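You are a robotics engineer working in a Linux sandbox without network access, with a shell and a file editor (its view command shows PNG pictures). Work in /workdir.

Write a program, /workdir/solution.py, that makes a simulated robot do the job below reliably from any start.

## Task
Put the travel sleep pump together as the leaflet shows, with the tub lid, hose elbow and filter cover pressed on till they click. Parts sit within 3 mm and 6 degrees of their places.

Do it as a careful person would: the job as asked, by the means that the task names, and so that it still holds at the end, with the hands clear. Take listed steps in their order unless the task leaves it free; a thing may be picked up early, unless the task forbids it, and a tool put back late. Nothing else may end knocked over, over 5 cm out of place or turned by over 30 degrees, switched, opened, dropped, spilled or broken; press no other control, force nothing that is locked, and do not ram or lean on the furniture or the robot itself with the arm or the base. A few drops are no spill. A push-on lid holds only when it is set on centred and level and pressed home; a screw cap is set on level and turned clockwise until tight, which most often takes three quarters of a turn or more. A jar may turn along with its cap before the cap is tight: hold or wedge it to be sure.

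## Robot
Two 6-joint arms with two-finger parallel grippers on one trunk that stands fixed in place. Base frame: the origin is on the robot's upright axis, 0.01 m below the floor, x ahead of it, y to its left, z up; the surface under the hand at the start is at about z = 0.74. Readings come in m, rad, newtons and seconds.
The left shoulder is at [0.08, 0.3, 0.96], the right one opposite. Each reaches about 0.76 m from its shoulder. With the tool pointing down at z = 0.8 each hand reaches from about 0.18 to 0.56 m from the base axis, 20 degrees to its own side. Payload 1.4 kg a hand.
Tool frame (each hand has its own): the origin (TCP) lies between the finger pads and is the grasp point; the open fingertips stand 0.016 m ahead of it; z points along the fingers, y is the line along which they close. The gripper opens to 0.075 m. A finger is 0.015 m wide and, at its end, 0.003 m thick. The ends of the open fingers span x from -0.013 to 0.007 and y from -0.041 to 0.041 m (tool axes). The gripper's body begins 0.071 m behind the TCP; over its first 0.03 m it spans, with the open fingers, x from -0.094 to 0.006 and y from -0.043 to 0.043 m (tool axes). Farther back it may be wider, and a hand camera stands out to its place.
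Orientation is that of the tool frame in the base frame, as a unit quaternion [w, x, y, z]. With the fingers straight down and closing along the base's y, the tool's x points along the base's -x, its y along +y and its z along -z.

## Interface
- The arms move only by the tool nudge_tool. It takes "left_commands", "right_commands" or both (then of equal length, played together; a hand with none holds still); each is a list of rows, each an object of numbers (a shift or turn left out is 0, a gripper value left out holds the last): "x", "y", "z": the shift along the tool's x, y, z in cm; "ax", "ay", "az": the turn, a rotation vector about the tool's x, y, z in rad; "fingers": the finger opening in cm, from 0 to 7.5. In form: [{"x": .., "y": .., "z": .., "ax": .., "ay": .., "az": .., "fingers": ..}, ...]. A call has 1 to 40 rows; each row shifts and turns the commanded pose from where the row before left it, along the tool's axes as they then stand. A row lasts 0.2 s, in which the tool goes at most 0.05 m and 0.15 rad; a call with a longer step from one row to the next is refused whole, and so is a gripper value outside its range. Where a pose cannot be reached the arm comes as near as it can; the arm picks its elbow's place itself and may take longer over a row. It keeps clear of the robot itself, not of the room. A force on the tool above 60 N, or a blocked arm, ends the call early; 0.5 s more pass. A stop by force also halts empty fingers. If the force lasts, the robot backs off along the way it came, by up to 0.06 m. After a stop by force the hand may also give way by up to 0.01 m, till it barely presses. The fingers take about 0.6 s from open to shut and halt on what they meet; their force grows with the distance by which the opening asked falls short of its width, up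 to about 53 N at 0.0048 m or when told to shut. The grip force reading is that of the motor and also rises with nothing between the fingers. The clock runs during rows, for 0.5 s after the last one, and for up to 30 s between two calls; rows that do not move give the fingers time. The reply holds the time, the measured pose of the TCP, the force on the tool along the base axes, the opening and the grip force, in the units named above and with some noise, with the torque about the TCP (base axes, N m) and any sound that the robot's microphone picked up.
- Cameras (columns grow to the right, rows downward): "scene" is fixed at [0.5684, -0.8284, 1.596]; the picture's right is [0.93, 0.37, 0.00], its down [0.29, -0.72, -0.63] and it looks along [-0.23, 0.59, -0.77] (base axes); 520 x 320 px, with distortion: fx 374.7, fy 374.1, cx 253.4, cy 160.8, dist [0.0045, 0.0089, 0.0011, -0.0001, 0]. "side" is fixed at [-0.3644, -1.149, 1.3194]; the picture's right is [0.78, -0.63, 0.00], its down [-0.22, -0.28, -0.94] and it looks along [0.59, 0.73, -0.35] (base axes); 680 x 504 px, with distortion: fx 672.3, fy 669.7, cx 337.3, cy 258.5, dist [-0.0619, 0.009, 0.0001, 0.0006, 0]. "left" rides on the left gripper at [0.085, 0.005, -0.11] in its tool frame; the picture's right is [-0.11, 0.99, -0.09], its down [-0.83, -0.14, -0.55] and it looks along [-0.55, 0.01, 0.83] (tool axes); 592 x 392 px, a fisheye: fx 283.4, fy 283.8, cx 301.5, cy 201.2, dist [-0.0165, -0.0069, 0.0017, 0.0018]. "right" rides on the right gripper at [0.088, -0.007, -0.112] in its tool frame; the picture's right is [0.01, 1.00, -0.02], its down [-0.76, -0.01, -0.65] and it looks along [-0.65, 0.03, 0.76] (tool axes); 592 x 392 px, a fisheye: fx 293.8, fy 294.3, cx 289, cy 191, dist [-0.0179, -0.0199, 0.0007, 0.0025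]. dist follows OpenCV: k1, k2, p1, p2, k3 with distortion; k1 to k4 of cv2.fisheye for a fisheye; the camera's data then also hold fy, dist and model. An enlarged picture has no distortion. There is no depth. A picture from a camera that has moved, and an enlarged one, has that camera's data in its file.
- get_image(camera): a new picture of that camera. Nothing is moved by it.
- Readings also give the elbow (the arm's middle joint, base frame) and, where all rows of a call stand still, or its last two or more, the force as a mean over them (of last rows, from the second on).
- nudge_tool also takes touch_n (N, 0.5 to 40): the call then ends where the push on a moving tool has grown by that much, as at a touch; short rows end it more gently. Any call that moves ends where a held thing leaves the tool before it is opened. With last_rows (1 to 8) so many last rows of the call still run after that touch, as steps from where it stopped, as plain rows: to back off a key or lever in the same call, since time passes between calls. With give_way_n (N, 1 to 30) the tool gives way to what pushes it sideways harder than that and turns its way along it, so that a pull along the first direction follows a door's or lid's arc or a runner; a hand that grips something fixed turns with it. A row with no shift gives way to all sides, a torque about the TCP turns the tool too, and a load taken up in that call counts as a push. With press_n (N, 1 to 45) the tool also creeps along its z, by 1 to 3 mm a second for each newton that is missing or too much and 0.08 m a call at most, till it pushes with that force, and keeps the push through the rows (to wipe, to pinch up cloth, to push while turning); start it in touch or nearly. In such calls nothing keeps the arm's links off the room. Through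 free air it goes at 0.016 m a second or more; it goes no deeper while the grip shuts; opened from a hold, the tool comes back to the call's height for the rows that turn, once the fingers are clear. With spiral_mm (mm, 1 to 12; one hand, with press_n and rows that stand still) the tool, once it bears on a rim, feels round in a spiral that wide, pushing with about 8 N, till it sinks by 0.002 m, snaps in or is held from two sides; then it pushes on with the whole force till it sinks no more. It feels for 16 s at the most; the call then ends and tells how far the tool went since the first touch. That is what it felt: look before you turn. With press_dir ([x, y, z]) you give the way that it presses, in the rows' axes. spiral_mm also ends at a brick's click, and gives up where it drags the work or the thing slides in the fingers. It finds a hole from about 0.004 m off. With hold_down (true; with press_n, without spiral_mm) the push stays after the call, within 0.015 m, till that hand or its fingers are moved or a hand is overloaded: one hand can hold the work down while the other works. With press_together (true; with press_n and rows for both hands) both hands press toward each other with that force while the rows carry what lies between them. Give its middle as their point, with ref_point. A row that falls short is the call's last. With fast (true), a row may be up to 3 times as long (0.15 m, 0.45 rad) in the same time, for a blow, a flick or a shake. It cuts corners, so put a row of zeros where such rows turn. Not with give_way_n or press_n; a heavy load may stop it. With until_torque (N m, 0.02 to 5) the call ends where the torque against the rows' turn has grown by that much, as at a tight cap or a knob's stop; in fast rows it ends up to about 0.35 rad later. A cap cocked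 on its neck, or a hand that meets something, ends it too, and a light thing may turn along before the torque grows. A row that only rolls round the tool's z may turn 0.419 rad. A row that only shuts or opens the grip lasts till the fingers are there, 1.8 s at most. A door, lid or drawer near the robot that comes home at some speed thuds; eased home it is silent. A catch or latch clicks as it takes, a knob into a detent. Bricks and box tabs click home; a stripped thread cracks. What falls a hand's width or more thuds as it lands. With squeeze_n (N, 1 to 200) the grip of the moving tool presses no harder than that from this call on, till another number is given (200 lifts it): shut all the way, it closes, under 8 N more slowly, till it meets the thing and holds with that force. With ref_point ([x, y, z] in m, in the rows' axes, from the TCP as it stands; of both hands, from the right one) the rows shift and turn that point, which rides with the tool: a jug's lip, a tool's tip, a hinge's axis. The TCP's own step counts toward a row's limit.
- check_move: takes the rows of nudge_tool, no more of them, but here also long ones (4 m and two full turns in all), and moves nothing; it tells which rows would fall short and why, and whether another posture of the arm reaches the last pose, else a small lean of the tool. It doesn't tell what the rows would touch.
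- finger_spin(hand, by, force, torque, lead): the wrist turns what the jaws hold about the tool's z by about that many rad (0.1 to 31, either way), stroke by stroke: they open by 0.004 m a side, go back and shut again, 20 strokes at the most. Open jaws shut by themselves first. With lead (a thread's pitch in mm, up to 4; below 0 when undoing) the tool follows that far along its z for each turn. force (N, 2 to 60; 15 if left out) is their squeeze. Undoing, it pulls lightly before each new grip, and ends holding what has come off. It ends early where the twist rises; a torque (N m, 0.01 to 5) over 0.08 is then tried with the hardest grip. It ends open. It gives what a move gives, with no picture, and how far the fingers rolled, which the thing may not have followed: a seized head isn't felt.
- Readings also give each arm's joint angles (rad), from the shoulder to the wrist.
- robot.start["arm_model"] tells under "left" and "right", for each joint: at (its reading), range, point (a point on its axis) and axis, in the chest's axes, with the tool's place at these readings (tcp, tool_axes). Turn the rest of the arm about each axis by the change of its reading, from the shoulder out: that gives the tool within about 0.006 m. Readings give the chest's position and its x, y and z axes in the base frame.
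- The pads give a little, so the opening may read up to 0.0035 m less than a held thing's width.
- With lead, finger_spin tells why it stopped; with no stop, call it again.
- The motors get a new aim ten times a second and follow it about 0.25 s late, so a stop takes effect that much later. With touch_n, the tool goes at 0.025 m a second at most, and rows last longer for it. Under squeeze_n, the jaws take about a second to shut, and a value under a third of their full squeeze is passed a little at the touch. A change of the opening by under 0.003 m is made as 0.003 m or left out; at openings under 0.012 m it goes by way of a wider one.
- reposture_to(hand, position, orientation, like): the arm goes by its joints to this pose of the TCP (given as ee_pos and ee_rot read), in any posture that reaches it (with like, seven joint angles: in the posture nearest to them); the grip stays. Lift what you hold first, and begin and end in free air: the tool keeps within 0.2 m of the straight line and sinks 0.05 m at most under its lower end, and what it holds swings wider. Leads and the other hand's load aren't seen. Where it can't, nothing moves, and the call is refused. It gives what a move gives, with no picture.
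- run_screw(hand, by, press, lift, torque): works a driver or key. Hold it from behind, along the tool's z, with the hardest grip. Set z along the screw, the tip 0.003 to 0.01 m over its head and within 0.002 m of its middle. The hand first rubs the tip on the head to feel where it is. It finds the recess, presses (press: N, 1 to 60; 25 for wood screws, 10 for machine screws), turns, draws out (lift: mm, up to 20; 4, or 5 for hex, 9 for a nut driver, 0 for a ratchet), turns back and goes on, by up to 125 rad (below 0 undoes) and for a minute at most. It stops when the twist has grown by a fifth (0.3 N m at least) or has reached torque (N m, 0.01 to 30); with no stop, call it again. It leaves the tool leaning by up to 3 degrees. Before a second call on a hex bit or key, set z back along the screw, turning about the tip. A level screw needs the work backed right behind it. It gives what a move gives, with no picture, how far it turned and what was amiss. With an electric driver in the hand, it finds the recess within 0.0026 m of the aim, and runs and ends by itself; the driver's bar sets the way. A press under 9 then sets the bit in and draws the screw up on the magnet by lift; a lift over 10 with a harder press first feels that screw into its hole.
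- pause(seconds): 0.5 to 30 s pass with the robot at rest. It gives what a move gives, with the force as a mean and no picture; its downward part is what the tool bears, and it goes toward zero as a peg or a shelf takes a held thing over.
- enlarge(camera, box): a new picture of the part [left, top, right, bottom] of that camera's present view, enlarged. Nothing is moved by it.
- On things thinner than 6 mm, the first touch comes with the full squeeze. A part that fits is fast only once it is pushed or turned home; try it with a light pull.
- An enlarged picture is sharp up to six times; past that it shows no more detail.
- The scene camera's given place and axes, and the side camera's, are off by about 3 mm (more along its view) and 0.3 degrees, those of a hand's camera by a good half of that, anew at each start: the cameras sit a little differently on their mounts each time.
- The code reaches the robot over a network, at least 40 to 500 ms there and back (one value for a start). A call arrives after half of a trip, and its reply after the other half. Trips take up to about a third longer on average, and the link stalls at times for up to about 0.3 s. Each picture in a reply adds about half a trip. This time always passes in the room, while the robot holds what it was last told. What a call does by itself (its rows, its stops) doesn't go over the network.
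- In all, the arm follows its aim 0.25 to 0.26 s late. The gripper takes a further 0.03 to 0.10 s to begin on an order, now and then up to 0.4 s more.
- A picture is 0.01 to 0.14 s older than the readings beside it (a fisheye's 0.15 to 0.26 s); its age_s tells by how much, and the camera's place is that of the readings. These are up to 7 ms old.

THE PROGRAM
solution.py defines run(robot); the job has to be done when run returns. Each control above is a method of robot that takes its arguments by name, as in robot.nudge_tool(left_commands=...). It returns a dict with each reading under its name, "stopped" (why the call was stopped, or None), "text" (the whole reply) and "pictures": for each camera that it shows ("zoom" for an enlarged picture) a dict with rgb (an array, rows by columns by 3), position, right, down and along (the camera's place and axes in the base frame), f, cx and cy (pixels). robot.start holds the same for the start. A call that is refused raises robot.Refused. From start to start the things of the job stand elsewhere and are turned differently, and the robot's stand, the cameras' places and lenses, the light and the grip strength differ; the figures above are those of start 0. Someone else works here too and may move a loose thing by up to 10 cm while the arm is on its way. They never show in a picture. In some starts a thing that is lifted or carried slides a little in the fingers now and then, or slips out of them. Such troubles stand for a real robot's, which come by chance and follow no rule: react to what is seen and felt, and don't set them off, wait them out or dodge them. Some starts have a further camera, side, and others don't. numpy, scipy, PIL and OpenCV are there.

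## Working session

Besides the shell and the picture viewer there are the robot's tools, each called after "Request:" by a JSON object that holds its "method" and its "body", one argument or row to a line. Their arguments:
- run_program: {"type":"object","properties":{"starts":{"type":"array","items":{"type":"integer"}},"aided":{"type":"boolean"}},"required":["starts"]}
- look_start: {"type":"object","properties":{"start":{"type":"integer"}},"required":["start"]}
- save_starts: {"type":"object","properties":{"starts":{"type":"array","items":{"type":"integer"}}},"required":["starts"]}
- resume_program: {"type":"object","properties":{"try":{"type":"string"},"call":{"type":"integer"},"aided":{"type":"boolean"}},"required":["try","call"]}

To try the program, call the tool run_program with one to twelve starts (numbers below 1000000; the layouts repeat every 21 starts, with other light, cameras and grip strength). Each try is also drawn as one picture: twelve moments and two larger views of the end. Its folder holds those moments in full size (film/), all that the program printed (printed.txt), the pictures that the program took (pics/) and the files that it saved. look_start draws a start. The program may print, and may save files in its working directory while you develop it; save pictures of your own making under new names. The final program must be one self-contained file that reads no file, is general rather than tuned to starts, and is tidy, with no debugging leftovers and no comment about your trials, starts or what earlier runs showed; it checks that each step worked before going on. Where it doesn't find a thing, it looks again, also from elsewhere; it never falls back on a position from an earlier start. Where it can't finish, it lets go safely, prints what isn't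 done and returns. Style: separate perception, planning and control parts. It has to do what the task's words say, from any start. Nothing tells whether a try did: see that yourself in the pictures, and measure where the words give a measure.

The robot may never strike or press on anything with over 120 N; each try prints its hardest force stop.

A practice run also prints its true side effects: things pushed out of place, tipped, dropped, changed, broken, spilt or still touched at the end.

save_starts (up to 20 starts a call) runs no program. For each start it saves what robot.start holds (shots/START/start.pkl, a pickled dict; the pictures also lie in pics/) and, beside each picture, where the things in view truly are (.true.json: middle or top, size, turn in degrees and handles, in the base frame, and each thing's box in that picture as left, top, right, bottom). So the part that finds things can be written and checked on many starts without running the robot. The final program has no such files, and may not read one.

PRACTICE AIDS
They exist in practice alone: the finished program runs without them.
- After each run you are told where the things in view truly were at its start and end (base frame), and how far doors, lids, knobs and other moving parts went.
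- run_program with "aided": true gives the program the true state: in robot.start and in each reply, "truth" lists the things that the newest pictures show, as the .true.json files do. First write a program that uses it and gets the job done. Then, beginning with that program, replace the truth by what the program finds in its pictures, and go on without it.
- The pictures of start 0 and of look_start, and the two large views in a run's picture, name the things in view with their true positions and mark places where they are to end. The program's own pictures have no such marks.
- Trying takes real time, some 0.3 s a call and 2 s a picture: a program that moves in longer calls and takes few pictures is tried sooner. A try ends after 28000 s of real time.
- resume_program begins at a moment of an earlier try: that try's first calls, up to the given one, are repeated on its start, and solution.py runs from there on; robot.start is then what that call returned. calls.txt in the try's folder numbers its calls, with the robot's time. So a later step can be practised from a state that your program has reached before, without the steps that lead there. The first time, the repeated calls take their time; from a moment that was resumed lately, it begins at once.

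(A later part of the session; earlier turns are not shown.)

View /workdir/view/m.png

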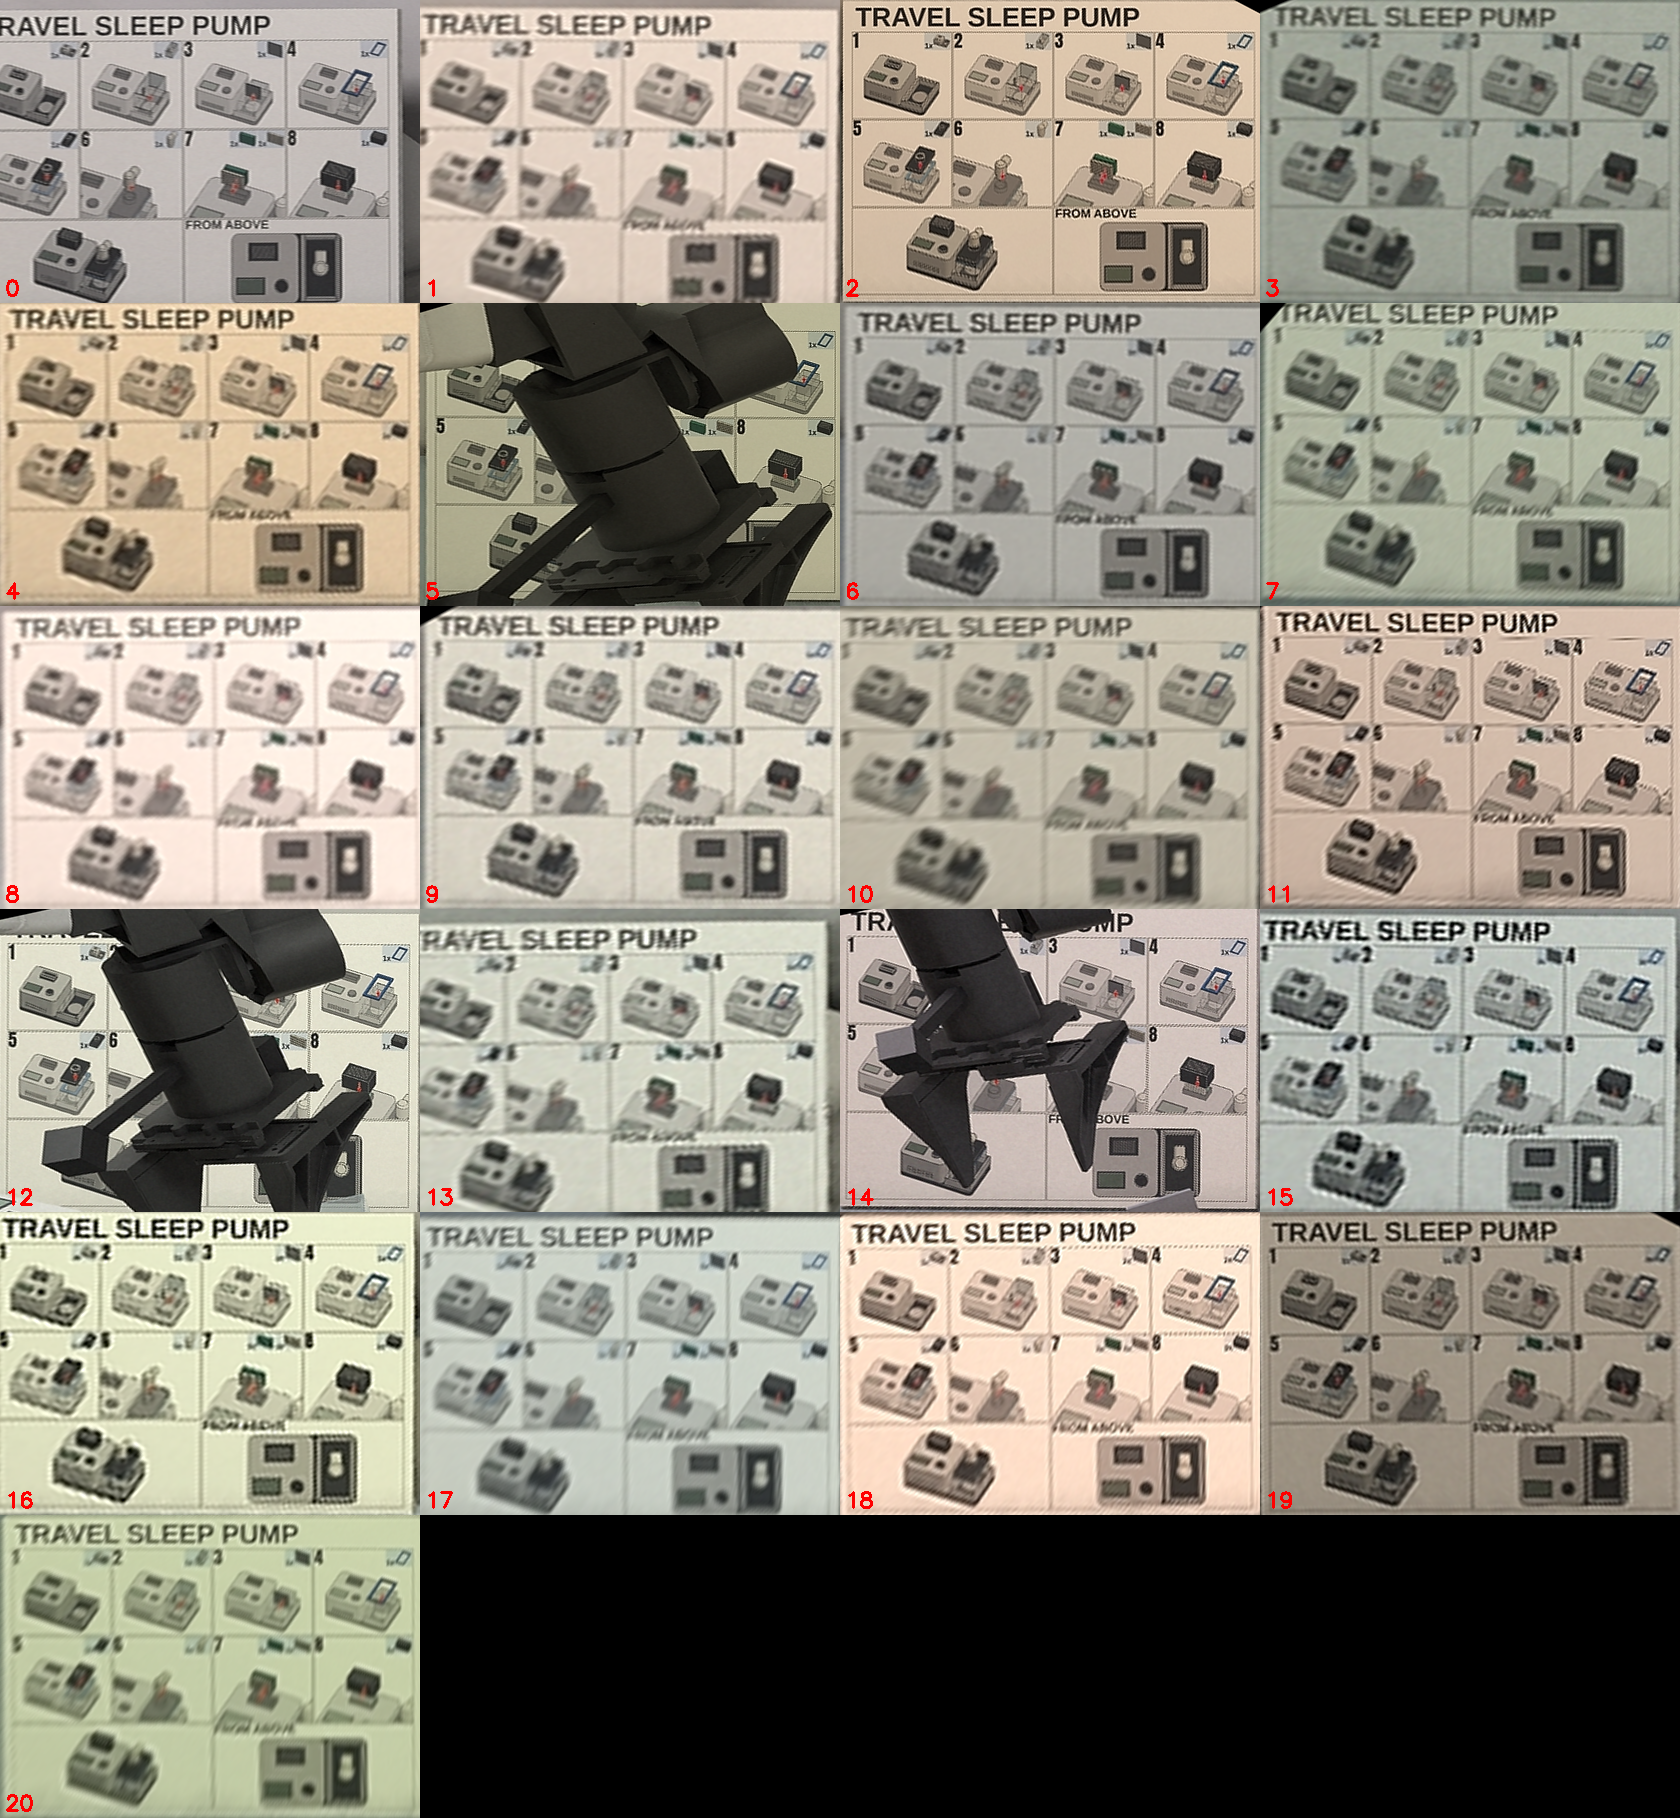

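Request:
{"method": "run_program", "body": {
  "starts": [75,76,77,78,84,91,104,135]
}}

```text
start 75: the program ran to its end; ended at 1056 s after 511 calls; force stops 0; side effects: none; picture: runs/042_start75/film.png
truly, at the start (base frame, m): travel sleep pump middle [0.5, 0.021, 0.779], turned 163.0 degrees; water tub middle [0.587, -0.25, 0.77], turned 31.0 degrees; baffle middle [0.516, -0.284, 0.766], turned 104.0 degrees; tub seal middle [0.414, -0.295, 0.754], turned -88.0 degrees; pleated filter middle [0.512, 0.254, 0.756], turned -60.0 degrees; coarse filter middle [0.576, 0.218, 0.756], turned -88.0 degrees; tub lid middle [0.529, -0.375, 0.768], turned -126.0 degrees; hose elbow middle [0.707, 0.237, 0.754], turned 77.0 degrees; filter cover middle [0.481, 0.33, 0.758], turned 145.0 degrees; parts board middle [0.476, -0.339, 0.744], turned -88.0 degrees; parts board middle [0.609, 0.3, 0.742], turned -81.0 degrees
truly, at the end (base frame, m): travel sleep pump middle [0.5, 0.021, 0.779], turned 163.0 degrees; water tub middle [0.44, 0.04, 0.778], turned 163.0 degrees; baffle middle [0.44, 0.04, 0.778], turned 163.0 degrees; tub seal middle [0.44, 0.04, 0.808], turned -17.0 degrees; pleated filter middle [0.512, 0.254, 0.756], turned -60.0 degrees; coarse filter middle [0.576, 0.218, 0.756], turned -88.0 degrees; tub lid middle [0.44, 0.04, 0.823], turned -17.0 degrees; hose elbow middle [0.32, 0.202, 0.746], turned 103.0 degrees; filter cover middle [0.481, 0.33, 0.758], turned 145.0 degrees; parts board middle [0.476, -0.339, 0.744], turned -88.0 degrees; parts board middle [0.609, 0.3, 0.742], turned -81.0 degrees
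Stopped, since no way is free for the left arm. Not done: hose elbow, pleated filter, coarse filter, filter cover.
! [78] stopped in row 13 (right hand): the held thing left the tool; the commanded pose is now the measured one; push seal -0.0; elbox2; ! [418] the hose elbow is not where it was; elbox3; ! [459] no way is free for the left arm; elbox3; ! [462] no way is free for the left arm; elbox3; ! [465] no way is free for the left arm; elbox3; ! [468] no way is free for the left arm; elbox3; ! [471] no way is free for the left arm; elbox3; ! [474] no way is free for the left arm; elbox3; ! [477] no way is free for the left arm; elbox3; ! [480] no way is free for the left arm; elbox3; ! [483] no way is free for the left arm; elbox3; ! [486] no way is free for the left arm; elbox3; ! [489] no way is free for the left arm; elbox3; ! [492] no way is free for the left arm; elbox3; ! [495] no way is free for the left arm; elbox3; ! [498] no way is free for the left arm; elbox3; ! [501] no way is free for the left arm; elbox3; ! [504] no way is free for the left arm; elbox3; ! [507] no way is free for the left arm; elbox3
cpu 453 mem 372 calls 511

start 76: the program ran to its end; ended at 822 s after 632 calls; force stops 0; side effects: none; picture: runs/042_start76/film.png
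truly, at the start (base frame, m): travel sleep pump middle [0.479, 0.106, 0.781], turned -39.0 degrees; water tub middle [0.503, -0.235, 0.772], turned -174.0 degrees; baffle middle [0.593, -0.091, 0.767], turned -28.0 degrees; tub seal middle [0.488, -0.127, 0.754], turned -74.0 degrees; pleated filter middle [0.373, 0.358, 0.757], turned 83.0 degrees; coarse filter middle [0.415, 0.345, 0.757], turned -95.0 degrees; tub lid middle [0.625, -0.169, 0.769], turned -60.0 degrees; hose elbow middle [0.528, 0.4, 0.754], turned -62.0 degrees; filter cover middle [0.362, 0.445, 0.759], turned 61.0 degrees; parts board middle [0.477, 0.396, 0.743], turned -88.0 degrees; parts board middle [0.561, -0.156, 0.745], turned -74.0 degrees
truly, at the end (base frame, m): travel sleep pump middle [0.479, 0.106, 0.781], turned -39.0 degrees; water tub middle [0.53, 0.063, 0.78], turned 141.0 degrees; baffle middle [0.53, 0.063, 0.779], turned -39.0 degrees; tub seal middle [0.53, 0.063, 0.81], turned -39.0 degrees; pleated filter middle [0.46, 0.153, 0.831], turned -39.0 degrees; coarse filter middle [0.468, 0.163, 0.831], turned -39.0 degrees; tub lid middle [0.53, 0.063, 0.826], turned -39.0 degrees; hose elbow middle [0.537, 0.071, 0.85], turned -39.0 degrees; filter cover middle [0.465, 0.159, 0.833], turned -39.0 degrees; parts board middle [0.477, 0.396, 0.743], turned -88.0 degrees; parts board middle [0.561, -0.156, 0.745], turned -74.0 degrees
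The pump is put together.
push seal 0.0; elbox3; elbox2
cpu 133 mem 395 calls 632

start 77: the program ran to its end; ended at 1234 s after 1001 calls; force stops 0; side effects: none; picture: runs/042_start77/film.png
truly, at the start (base frame, m): travel sleep pump middle [0.44, -0.198, 0.777], turned -9.0 degrees; water tub middle [0.347, -0.52, 0.768], turned 103.0 degrees; baffle middle [0.568, -0.411, 0.763], turned 124.0 degrees; tub seal middle [0.406, -0.4, 0.749], turned 67.0 degrees; pleated filter middle [0.443, 0.04, 0.752], turned 46.0 degrees; coarse filter middle [0.544, 0.054, 0.752], turned 27.0 degrees; tub lid middle [0.514, -0.543, 0.764], turned 39.0 degrees; hose elbow middle [0.674, 0.116, 0.749], turned 143.0 degrees; filter cover middle [0.581, 0.149, 0.754], turned -42.0 degrees; parts board middle [0.468, -0.459, 0.739], turned -102.0 degrees
truly, at the end (base frame, m): travel sleep pump middle [0.44, -0.198, 0.777], turned -9.0 degrees; water tub middle [0.508, -0.209, 0.776], turned 171.0 degrees; baffle middle [0.508, -0.21, 0.775], turned 171.0 degrees; tub seal middle [0.509, -0.209, 0.808], turned 171.0 degrees; pleated filter middle [0.397, -0.166, 0.83], turned -9.0 degrees; coarse filter middle [0.399, -0.152, 0.83], turned -9.0 degrees; tub lid middle [0.508, -0.209, 0.824], turned 171.0 degrees; hose elbow middle [0.51, -0.199, 0.85], turned -9.0 degrees; filter cover middle [0.399, -0.158, 0.832], turned -9.0 degrees; parts board middle [0.468, -0.459, 0.739], turned -102.0 degrees; parts board middle [0.551, 0.087, 0.737], turned -90.0 degrees
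The pump is put together.
push seal -0.0; elbox3; elbox2; ! [712] the filter cover does not go into its guides; ! [866] the filter cover does not go into its guides
cpu 138 mem 391 calls 1001

start 78: the program ran to its end; ended at 352 s after 125 calls; force stops 0; side effects: none; picture: runs/042_start78/film.png
truly, at the start (base frame, m): travel sleep pump middle [0.543, -0.005, 0.775], turned -42.0 degrees; water tub middle [0.506, -0.353, 0.766], turned -59.0 degrees; baffle middle [0.648, -0.209, 0.762], turned 58.0 degrees; tub seal middle [0.535, -0.226, 0.75], turned -134.0 degrees; pleated filter middle [0.459, 0.247, 0.753], turned -44.0 degrees; coarse filter middle [0.492, 0.283, 0.753], turned 45.0 degrees; tub lid middle [0.672, -0.29, 0.764], turned -80.0 degrees; hose elbow middle [0.555, 0.364, 0.75], turned 78.0 degrees; filter cover middle [0.429, 0.356, 0.754], turned 132.0 degrees; parts board middle [0.531, 0.314, 0.739], turned -62.0 degrees
truly, at the end (base frame, m): travel sleep pump middle [0.543, -0.005, 0.775], turned -42.0 degrees; water tub middle [0.506, -0.353, 0.766], turned -59.0 degrees; baffle middle [0.648, -0.209, 0.762], turned 58.0 degrees; tub seal middle [0.535, -0.226, 0.75], turned -134.0 degrees; pleated filter middle [0.459, 0.247, 0.753], turned -44.0 degrees; coarse filter middle [0.492, 0.283, 0.753], turned 45.0 degrees; tub lid middle [0.672, -0.29, 0.764], turned -80.0 degrees; hose elbow middle [0.555, 0.364, 0.75], turned 78.0 degrees; filter cover middle [0.429, 0.356, 0.754], turned 132.0 degrees; parts board middle [0.531, 0.314, 0.739], turned -62.0 degrees
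Stopped, since no way is free for the right arm. Not done: water tub, baffle, tub seal, tub lid, hose elbow, pleated filter, coarse filter, filter cover.
! [61] no way is free for the right arm; ! [64] no way is free for the right arm; ! [67] no way is free for the right arm; ! [70] no way is free for the right arm; ! [74] no way is free for the right arm; ! [77] no way is free for the right arm; ! [80] no way is free for the right arm; ! [84] no way is free for the right arm; ! [87] no way is free for the right arm; ! [90] no way is free for the right arm; ! [94] no way is free for the right arm; ! [97] no way is free for the right arm; ! [100] no way is free for the right arm; ! [103] no way is free for the right arm; ! [107] no way is free for the right arm; ! [110] no way is free for the right arm; ! [113] no way is free for the right arm; ! [116] no way is free for the right arm; ! [120] no way is free for the right arm
cpu 92 mem 370 calls 125

start 84: the program ran to its end; ended at 1110 s after 593 calls; force stops 0; side effects: none; picture: runs/042_start84/film.png
truly, at the start (base frame, m): travel sleep pump middle [0.428, -0.25, 0.788], turned -9.0 degrees; water tub middle [0.469, -0.509, 0.779], turned -32.0 degrees; baffle middle [0.397, -0.495, 0.774], turned 50.0 degrees; tub seal middle [0.3, -0.438, 0.759], turned -58.0 degrees; pleated filter middle [0.411, -0.012, 0.763], turned -159.0 degrees; coarse filter middle [0.42, -0.068, 0.763], turned 100.0 degrees; tub lid middle [0.353, -0.582, 0.776], turned -97.0 degrees; hose elbow middle [0.449, 0.039, 0.761], turned -45.0 degrees; filter cover middle [0.581, 0.037, 0.766], turned -10.0 degrees; parts board middle [0.325, -0.503, 0.751], turned -129.0 degrees
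truly, at the end (base frame, m): travel sleep pump middle [0.428, -0.25, 0.788], turned -9.0 degrees; water tub middle [0.495, -0.261, 0.787], turned -9.0 degrees; baffle middle [0.495, -0.261, 0.787], turned -9.0 degrees; tub seal middle [0.495, -0.261, 0.819], turned 171.0 degrees; pleated filter middle [0.385, -0.218, 0.84], turned 171.0 degrees; coarse filter middle [0.387, -0.205, 0.841], turned 171.0 degrees; tub lid middle [0.495, -0.261, 0.835], turned 171.0 degrees; hose elbow middle [0.496, -0.25, 0.86], turned -9.0 degrees; filter cover middle [0.387, -0.21, 0.842], turned -9.0 degrees; parts board middle [0.325, -0.503, 0.751], turned -129.0 degrees
The pump is put together.
push seal 0.0; elbox3; elbox2
cpu 146 mem 385 calls 593

start 91: the program ran to its end; ended at 1122 s after 715 calls; force stops 0; side effects: none; picture: runs/042_start91/film.png
truly, at the start (base frame, m): travel sleep pump middle [0.542, -0.111, 0.765], turned -32.0 degrees; water tub middle [0.38, -0.462, 0.757], turned -65.0 degrees; baffle middle [0.573, -0.375, 0.753], turned -160.0 degrees; tub seal middle [0.437, -0.364, 0.741], turned 36.0 degrees; pleated filter middle [0.467, 0.095, 0.743], turned -176.0 degrees; coarse filter middle [0.629, 0.205, 0.743], turned -121.0 degrees; tub lid middle [0.546, -0.495, 0.754], turned -70.0 degrees; hose elbow middle [0.671, 0.108, 0.741], turned -75.0 degrees; filter cover middle [0.443, 0.179, 0.745], turned -10.0 degrees; parts board middle [0.506, -0.419, 0.732], turned -103.0 degrees; parts board middle [0.562, 0.138, 0.73], turned -90.0 degrees
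truly, at the end (base frame, m): travel sleep pump middle [0.542, -0.111, 0.765], turned -32.0 degrees; water tub middle [0.594, -0.144, 0.764], turned -32.0 degrees; baffle middle [0.594, -0.144, 0.764], turned 148.0 degrees; tub seal middle [0.594, -0.144, 0.793], turned 148.0 degrees; pleated filter middle [0.518, -0.07, 0.812], turned 148.0 degrees; coarse filter middle [0.525, -0.06, 0.812], turned 148.0 degrees; tub lid middle [0.594, -0.144, 0.807], turned -32.0 degrees; hose elbow middle [0.599, -0.136, 0.83], turned -33.0 degrees; filter cover middle [0.522, -0.064, 0.814], turned -32.0 degrees; parts board middle [0.506, -0.419, 0.732], turned -103.0 degrees; parts board middle [0.562, 0.138, 0.73], turned -90.0 degrees
The pump is put together.
push seal 0.0; push seal 0.3; elbox3; elbox2; coarx2; push coar 0.0
cpu 133 mem 379 calls 715

start 104: the program ran to its end; ended at 1117 s after 687 calls; force stops 0; side effects: none; picture: runs/042_start104/film.png
truly, at the start (base frame, m): travel sleep pump middle [0.416, 0.008, 0.779], turned 165.0 degrees; water tub middle [0.398, -0.375, 0.77], turned -25.0 degrees; baffle middle [0.626, -0.353, 0.765], turned -59.0 degrees; tub seal middle [0.53, -0.267, 0.752], turned 93.0 degrees; pleated filter middle [0.455, 0.178, 0.755], turned -142.0 degrees; coarse filter middle [0.56, 0.195, 0.755], turned 30.0 degrees; tub lid middle [0.586, -0.425, 0.767], turned -117.0 degrees; hose elbow middle [0.675, 0.144, 0.752], turned -87.0 degrees; filter cover middle [0.481, 0.295, 0.757], turned 67.0 degrees; parts board middle [0.573, 0.189, 0.741], turned -101.0 degrees; parts board middle [0.553, -0.354, 0.743], turned -117.0 degrees
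truly, at the end (base frame, m): travel sleep pump middle [0.417, 0.007, 0.779], turned 165.0 degrees; water tub middle [0.353, 0.024, 0.778], turned -15.0 degrees; baffle middle [0.353, 0.024, 0.777], turned -15.0 degrees; tub seal middle [0.353, 0.025, 0.808], turned 165.0 degrees; pleated filter middle [0.454, -0.027, 0.828], turned 165.0 degrees; coarse filter middle [0.45, -0.04, 0.828], turned -15.0 degrees; tub lid middle [0.353, 0.024, 0.824], turned -15.0 degrees; hose elbow middle [0.35, 0.014, 0.848], turned 164.0 degrees; filter cover middle [0.452, -0.035, 0.83], turned -14.0 degrees; parts board middle [0.573, 0.189, 0.741], turned -101.0 degrees; parts board middle [0.553, -0.354, 0.743], turned -117.0 degrees
The pump is put together.
push seal 0.0; push seal 0.0; elbox2; ! [364] stopped in row 22 (left hand): the held thing left the tool; the commanded pose is now the measured one; elbox2; ! [402] the left hand met something; elbox2; push elbo 0.0
cpu 173 mem 377 calls 687

start 135: the program ran to its end; ended at 1530 s after 873 calls; force stops 0; side effects: none; picture: runs/042_start135/film.png
truly, at the start (base frame, m): travel sleep pump middle [0.494, 0.084, 0.766], turned -100.0 degrees; water tub middle [0.465, -0.338, 0.754], turned 69.0 degrees; baffle middle [0.501, 0.294, 0.753], turned 41.0 degrees; tub seal middle [0.618, 0.279, 0.741], turned -90.0 degrees; pleated filter middle [0.616, -0.128, 0.743], turned 20.0 degrees; coarse filter middle [0.618, 0.198, 0.726], turned 134.0 degrees; tub lid middle [0.499, 0.378, 0.754], turned 127.0 degrees; hose elbow middle [0.673, -0.237, 0.741], turned 79.0 degrees; filter cover middle [0.546, -0.251, 0.745], turned 29.0 degrees; parts board middle [0.559, 0.321, 0.732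], turned 87.0 degrees; parts board middle [0.554, -0.195, 0.73], turned 102.0 degrees
truly, at the end (base frame, m): travel sleep pump middle [0.494, 0.084, 0.766], turned -100.0 degrees; water tub middle [0.482, 0.023, 0.765], turned 80.0 degrees; baffle middle [0.481, 0.023, 0.764], turned -100.0 degrees; tub seal middle [0.482, 0.023, 0.794], turned -100.0 degrees; pleated filter middle [0.524, 0.122, 0.813], turned 80.0 degrees; coarse filter middle [0.536, 0.119, 0.813], turned 79.0 degrees; tub lid middle [0.482, 0.023, 0.808], turned 80.0 degrees; hose elbow middle [0.492, 0.022, 0.831], turned -94.0 degrees; filter cover middle [0.531, 0.12, 0.815], turned -100.0 degrees; parts board middle [0.559, 0.321, 0.732], turned 87.0 degrees; parts board middle [0.554, -0.195, 0.73], turned 102.0 degrees
The pump is put together.
! [232] the fingers did not get to the tub seal; push seal 0.0; elbox2; push elbo 0.0; push elbo 0.0; push elbo 0.0; push elbo 0.0; coarx2; push coar 0.0; covex2; ! [790] the filter cover is not where it was
cpu 177 mem 394 calls 873
```

```bash
cd /workdir && wc -l src/*.py && ls runs | tail -12
```

```text
    96 src/a_geometry.py
   104 src/b_arm.py
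    54 src/c_camera.py
   148 src/d_shape.py
   272 src/e_things.py
   186 src/f_fit.py
   218 src/g_world.py
    96 src/h_eyes.py
   250 src/i_search.py
   275 src/j_planner.py
   139 src/k_paths.py
   188 src/l_driver.py
   220 src/m_handling.py
   128 src/n_survey.py
   124 src/o_job.py
  2498 total
041_start69
041_start71
041_start74
041_start87
042_start104
042_start135
042_start75
042_start76
042_start77
042_start78
042_start84
042_start91
```

```bash
cd /workdir && cat src/o_job.py
```

```text
from n_survey import *  # build: drop

MOST_STEPS = 20         # for one part
MOST_PUSHES = 4


class Job:
    """Puts the parts on in the leaflet's order, and sees that each is home before it takes the next."""

    def __init__(self, robot):
        self.robot, self.random = robot, np.random.default_rng(0)
        self.world = World(robot.start)
        self.eyes = Eyes(robot, self.world)
        self.driver = Driver(robot, self.world, self.random)
        self.survey, self.handler = (kind(self.world, self.eyes, self.driver, self.random) for kind in (Survey, Handler))
        self.undone = list(PARTS)
        self.pushes, self.felt = 0, False

    def run(self):
        self.survey.begin()
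        while self.undone:
            self._fit(self.undone[0])
            self.undone.pop(0)

    def _fit(self, part):
        self.driver.clicks, self.pushes, self.felt = 0, 0, False
        trouble = None
        for _ in range(MOST_STEPS):
            try:
                if trouble:
                    self._recover(part, trouble)
                trouble = None
                if self._step(part):
                    return
            except (Mishap, self.robot.Refused) as mishap:
                trouble = mishap
        raise Impasse(trouble or "the %s does not go home" % part.name)

    def _step(self, part):
        """Does the next thing that the part needs; tells whether it is home."""
        world = self.world
        if part.name not in world.things and not self.survey.seek([part.name], self.survey.table, rounds=6):
            raise Impasse("the %s is nowhere to be seen" % part.name)
        if world.things[part.name].parent is world.things[PUMP]:
            seen = self.handler.inspect(part)
            if not seen or not Misfit(world, part).guided:
                seen = self.survey.sees_from_elsewhere(part.name) or seen
            if (seen or self.felt) and self._is_home(part):
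                world.put(part.name, Misfit(world, part).seat, spread(0.5 * MM, 0.5 * DEG), world.things[PUMP])
                return True
            if self._wants_push(part):
                self._push(part)
                return False
            if not seen:
                raise Lost(part.name)
        self.pushes, self.felt = 0, False
        self._carry(part)
        return False

    def _is_home(self, part):
        """A part that may still sink has to sit better than the task asks, since the measure has its errors."""
        misfit, is_fast = Misfit(self.world, part), self.driver.clicks or self.pushes >= MOST_PUSHES
        return (self.driver.clicks or not part.clicks) and misfit.guided and misfit.proud < (3 if is_fast else 1.8) * MM

    def _wants_push(self, part):
        """A loose part that pushing does not help is set on anew; a tight one is never pulled out again."""
        misfit = Misfit(self.world, part)
        most = MOST_PUSHES if misfit.aside < 1.5 * MM else 1
        return self.driver.clicks or misfit.guided and (part.tight or self.pushes < most)

    def _push(self, part):
        body = self.world.body(part.name)
        spots = [(apply(flip, spot), opening) for spot, opening in part.pushes for flip in part.symmetries]
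        spot, opening = max(spots, key=lambda push: apply(body.pose, push[0])[2])
        self.pushes += 1
        force = min(43 + 4 * self.pushes, 52) if part.tight else 12 + 6 * self.pushes
        self.handler.push(part, spot, opening * self.world.scale, force)
        self.felt = True

    def _carry(self, part):
        """Brings the part one station nearer to its seat."""
        legs = Router(self.world, part, self.random).legs()
        if not legs:
            raise Lost(part.name, "no hand can bring the %s to its seat")
        if not self.world.holder(part.name):
            self.handler.pick(part, legs[0])
        self.handler.place(part, legs[0])

    def _recover(self, part, trouble):
        """Backs the hands off, and looks for what was lost."""
        world = self.world
        lost = part.name if self.handler.has_dropped(part) else trouble.name if isinstance(trouble, Lost) else None
        self.handler.back_off()
        if lost is None:
            self.driver.park_both()
        elif lost == PUMP:
            self.survey.find_pump_again()
        elif not self.survey.sees_from_elsewhere(lost):
            if world.holder(lost):
                self.handler.put_back(part)
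            self.survey.find_again(part)

    def withdraw(self):
        """Sets down what is still held, and takes both hands away."""
        for _ in range(3 if PUMP in self.world.things else 0):
            with contextlib.suppress(Mishap, self.robot.Refused):
                for part in self.undone:
                    if not self.handler.has_dropped(part) and self.world.holder(part.name):
                        self.handler.put_back(part)
            with contextlib.suppress(self.robot.Refused):
                self.handler.back_off()
                self.driver.park_both()


def run(robot):
    job = Job(robot)
    try:
        job.run()
    except (Impasse, Mishap, robot.Refused) as reason:
        print("Stopped, since %s. Not done: %s." % (reason, ", ".join(part.name for part in job.undone)))
    else:
        print("The pump is put together.")
    finally:
        job.withdraw()
```

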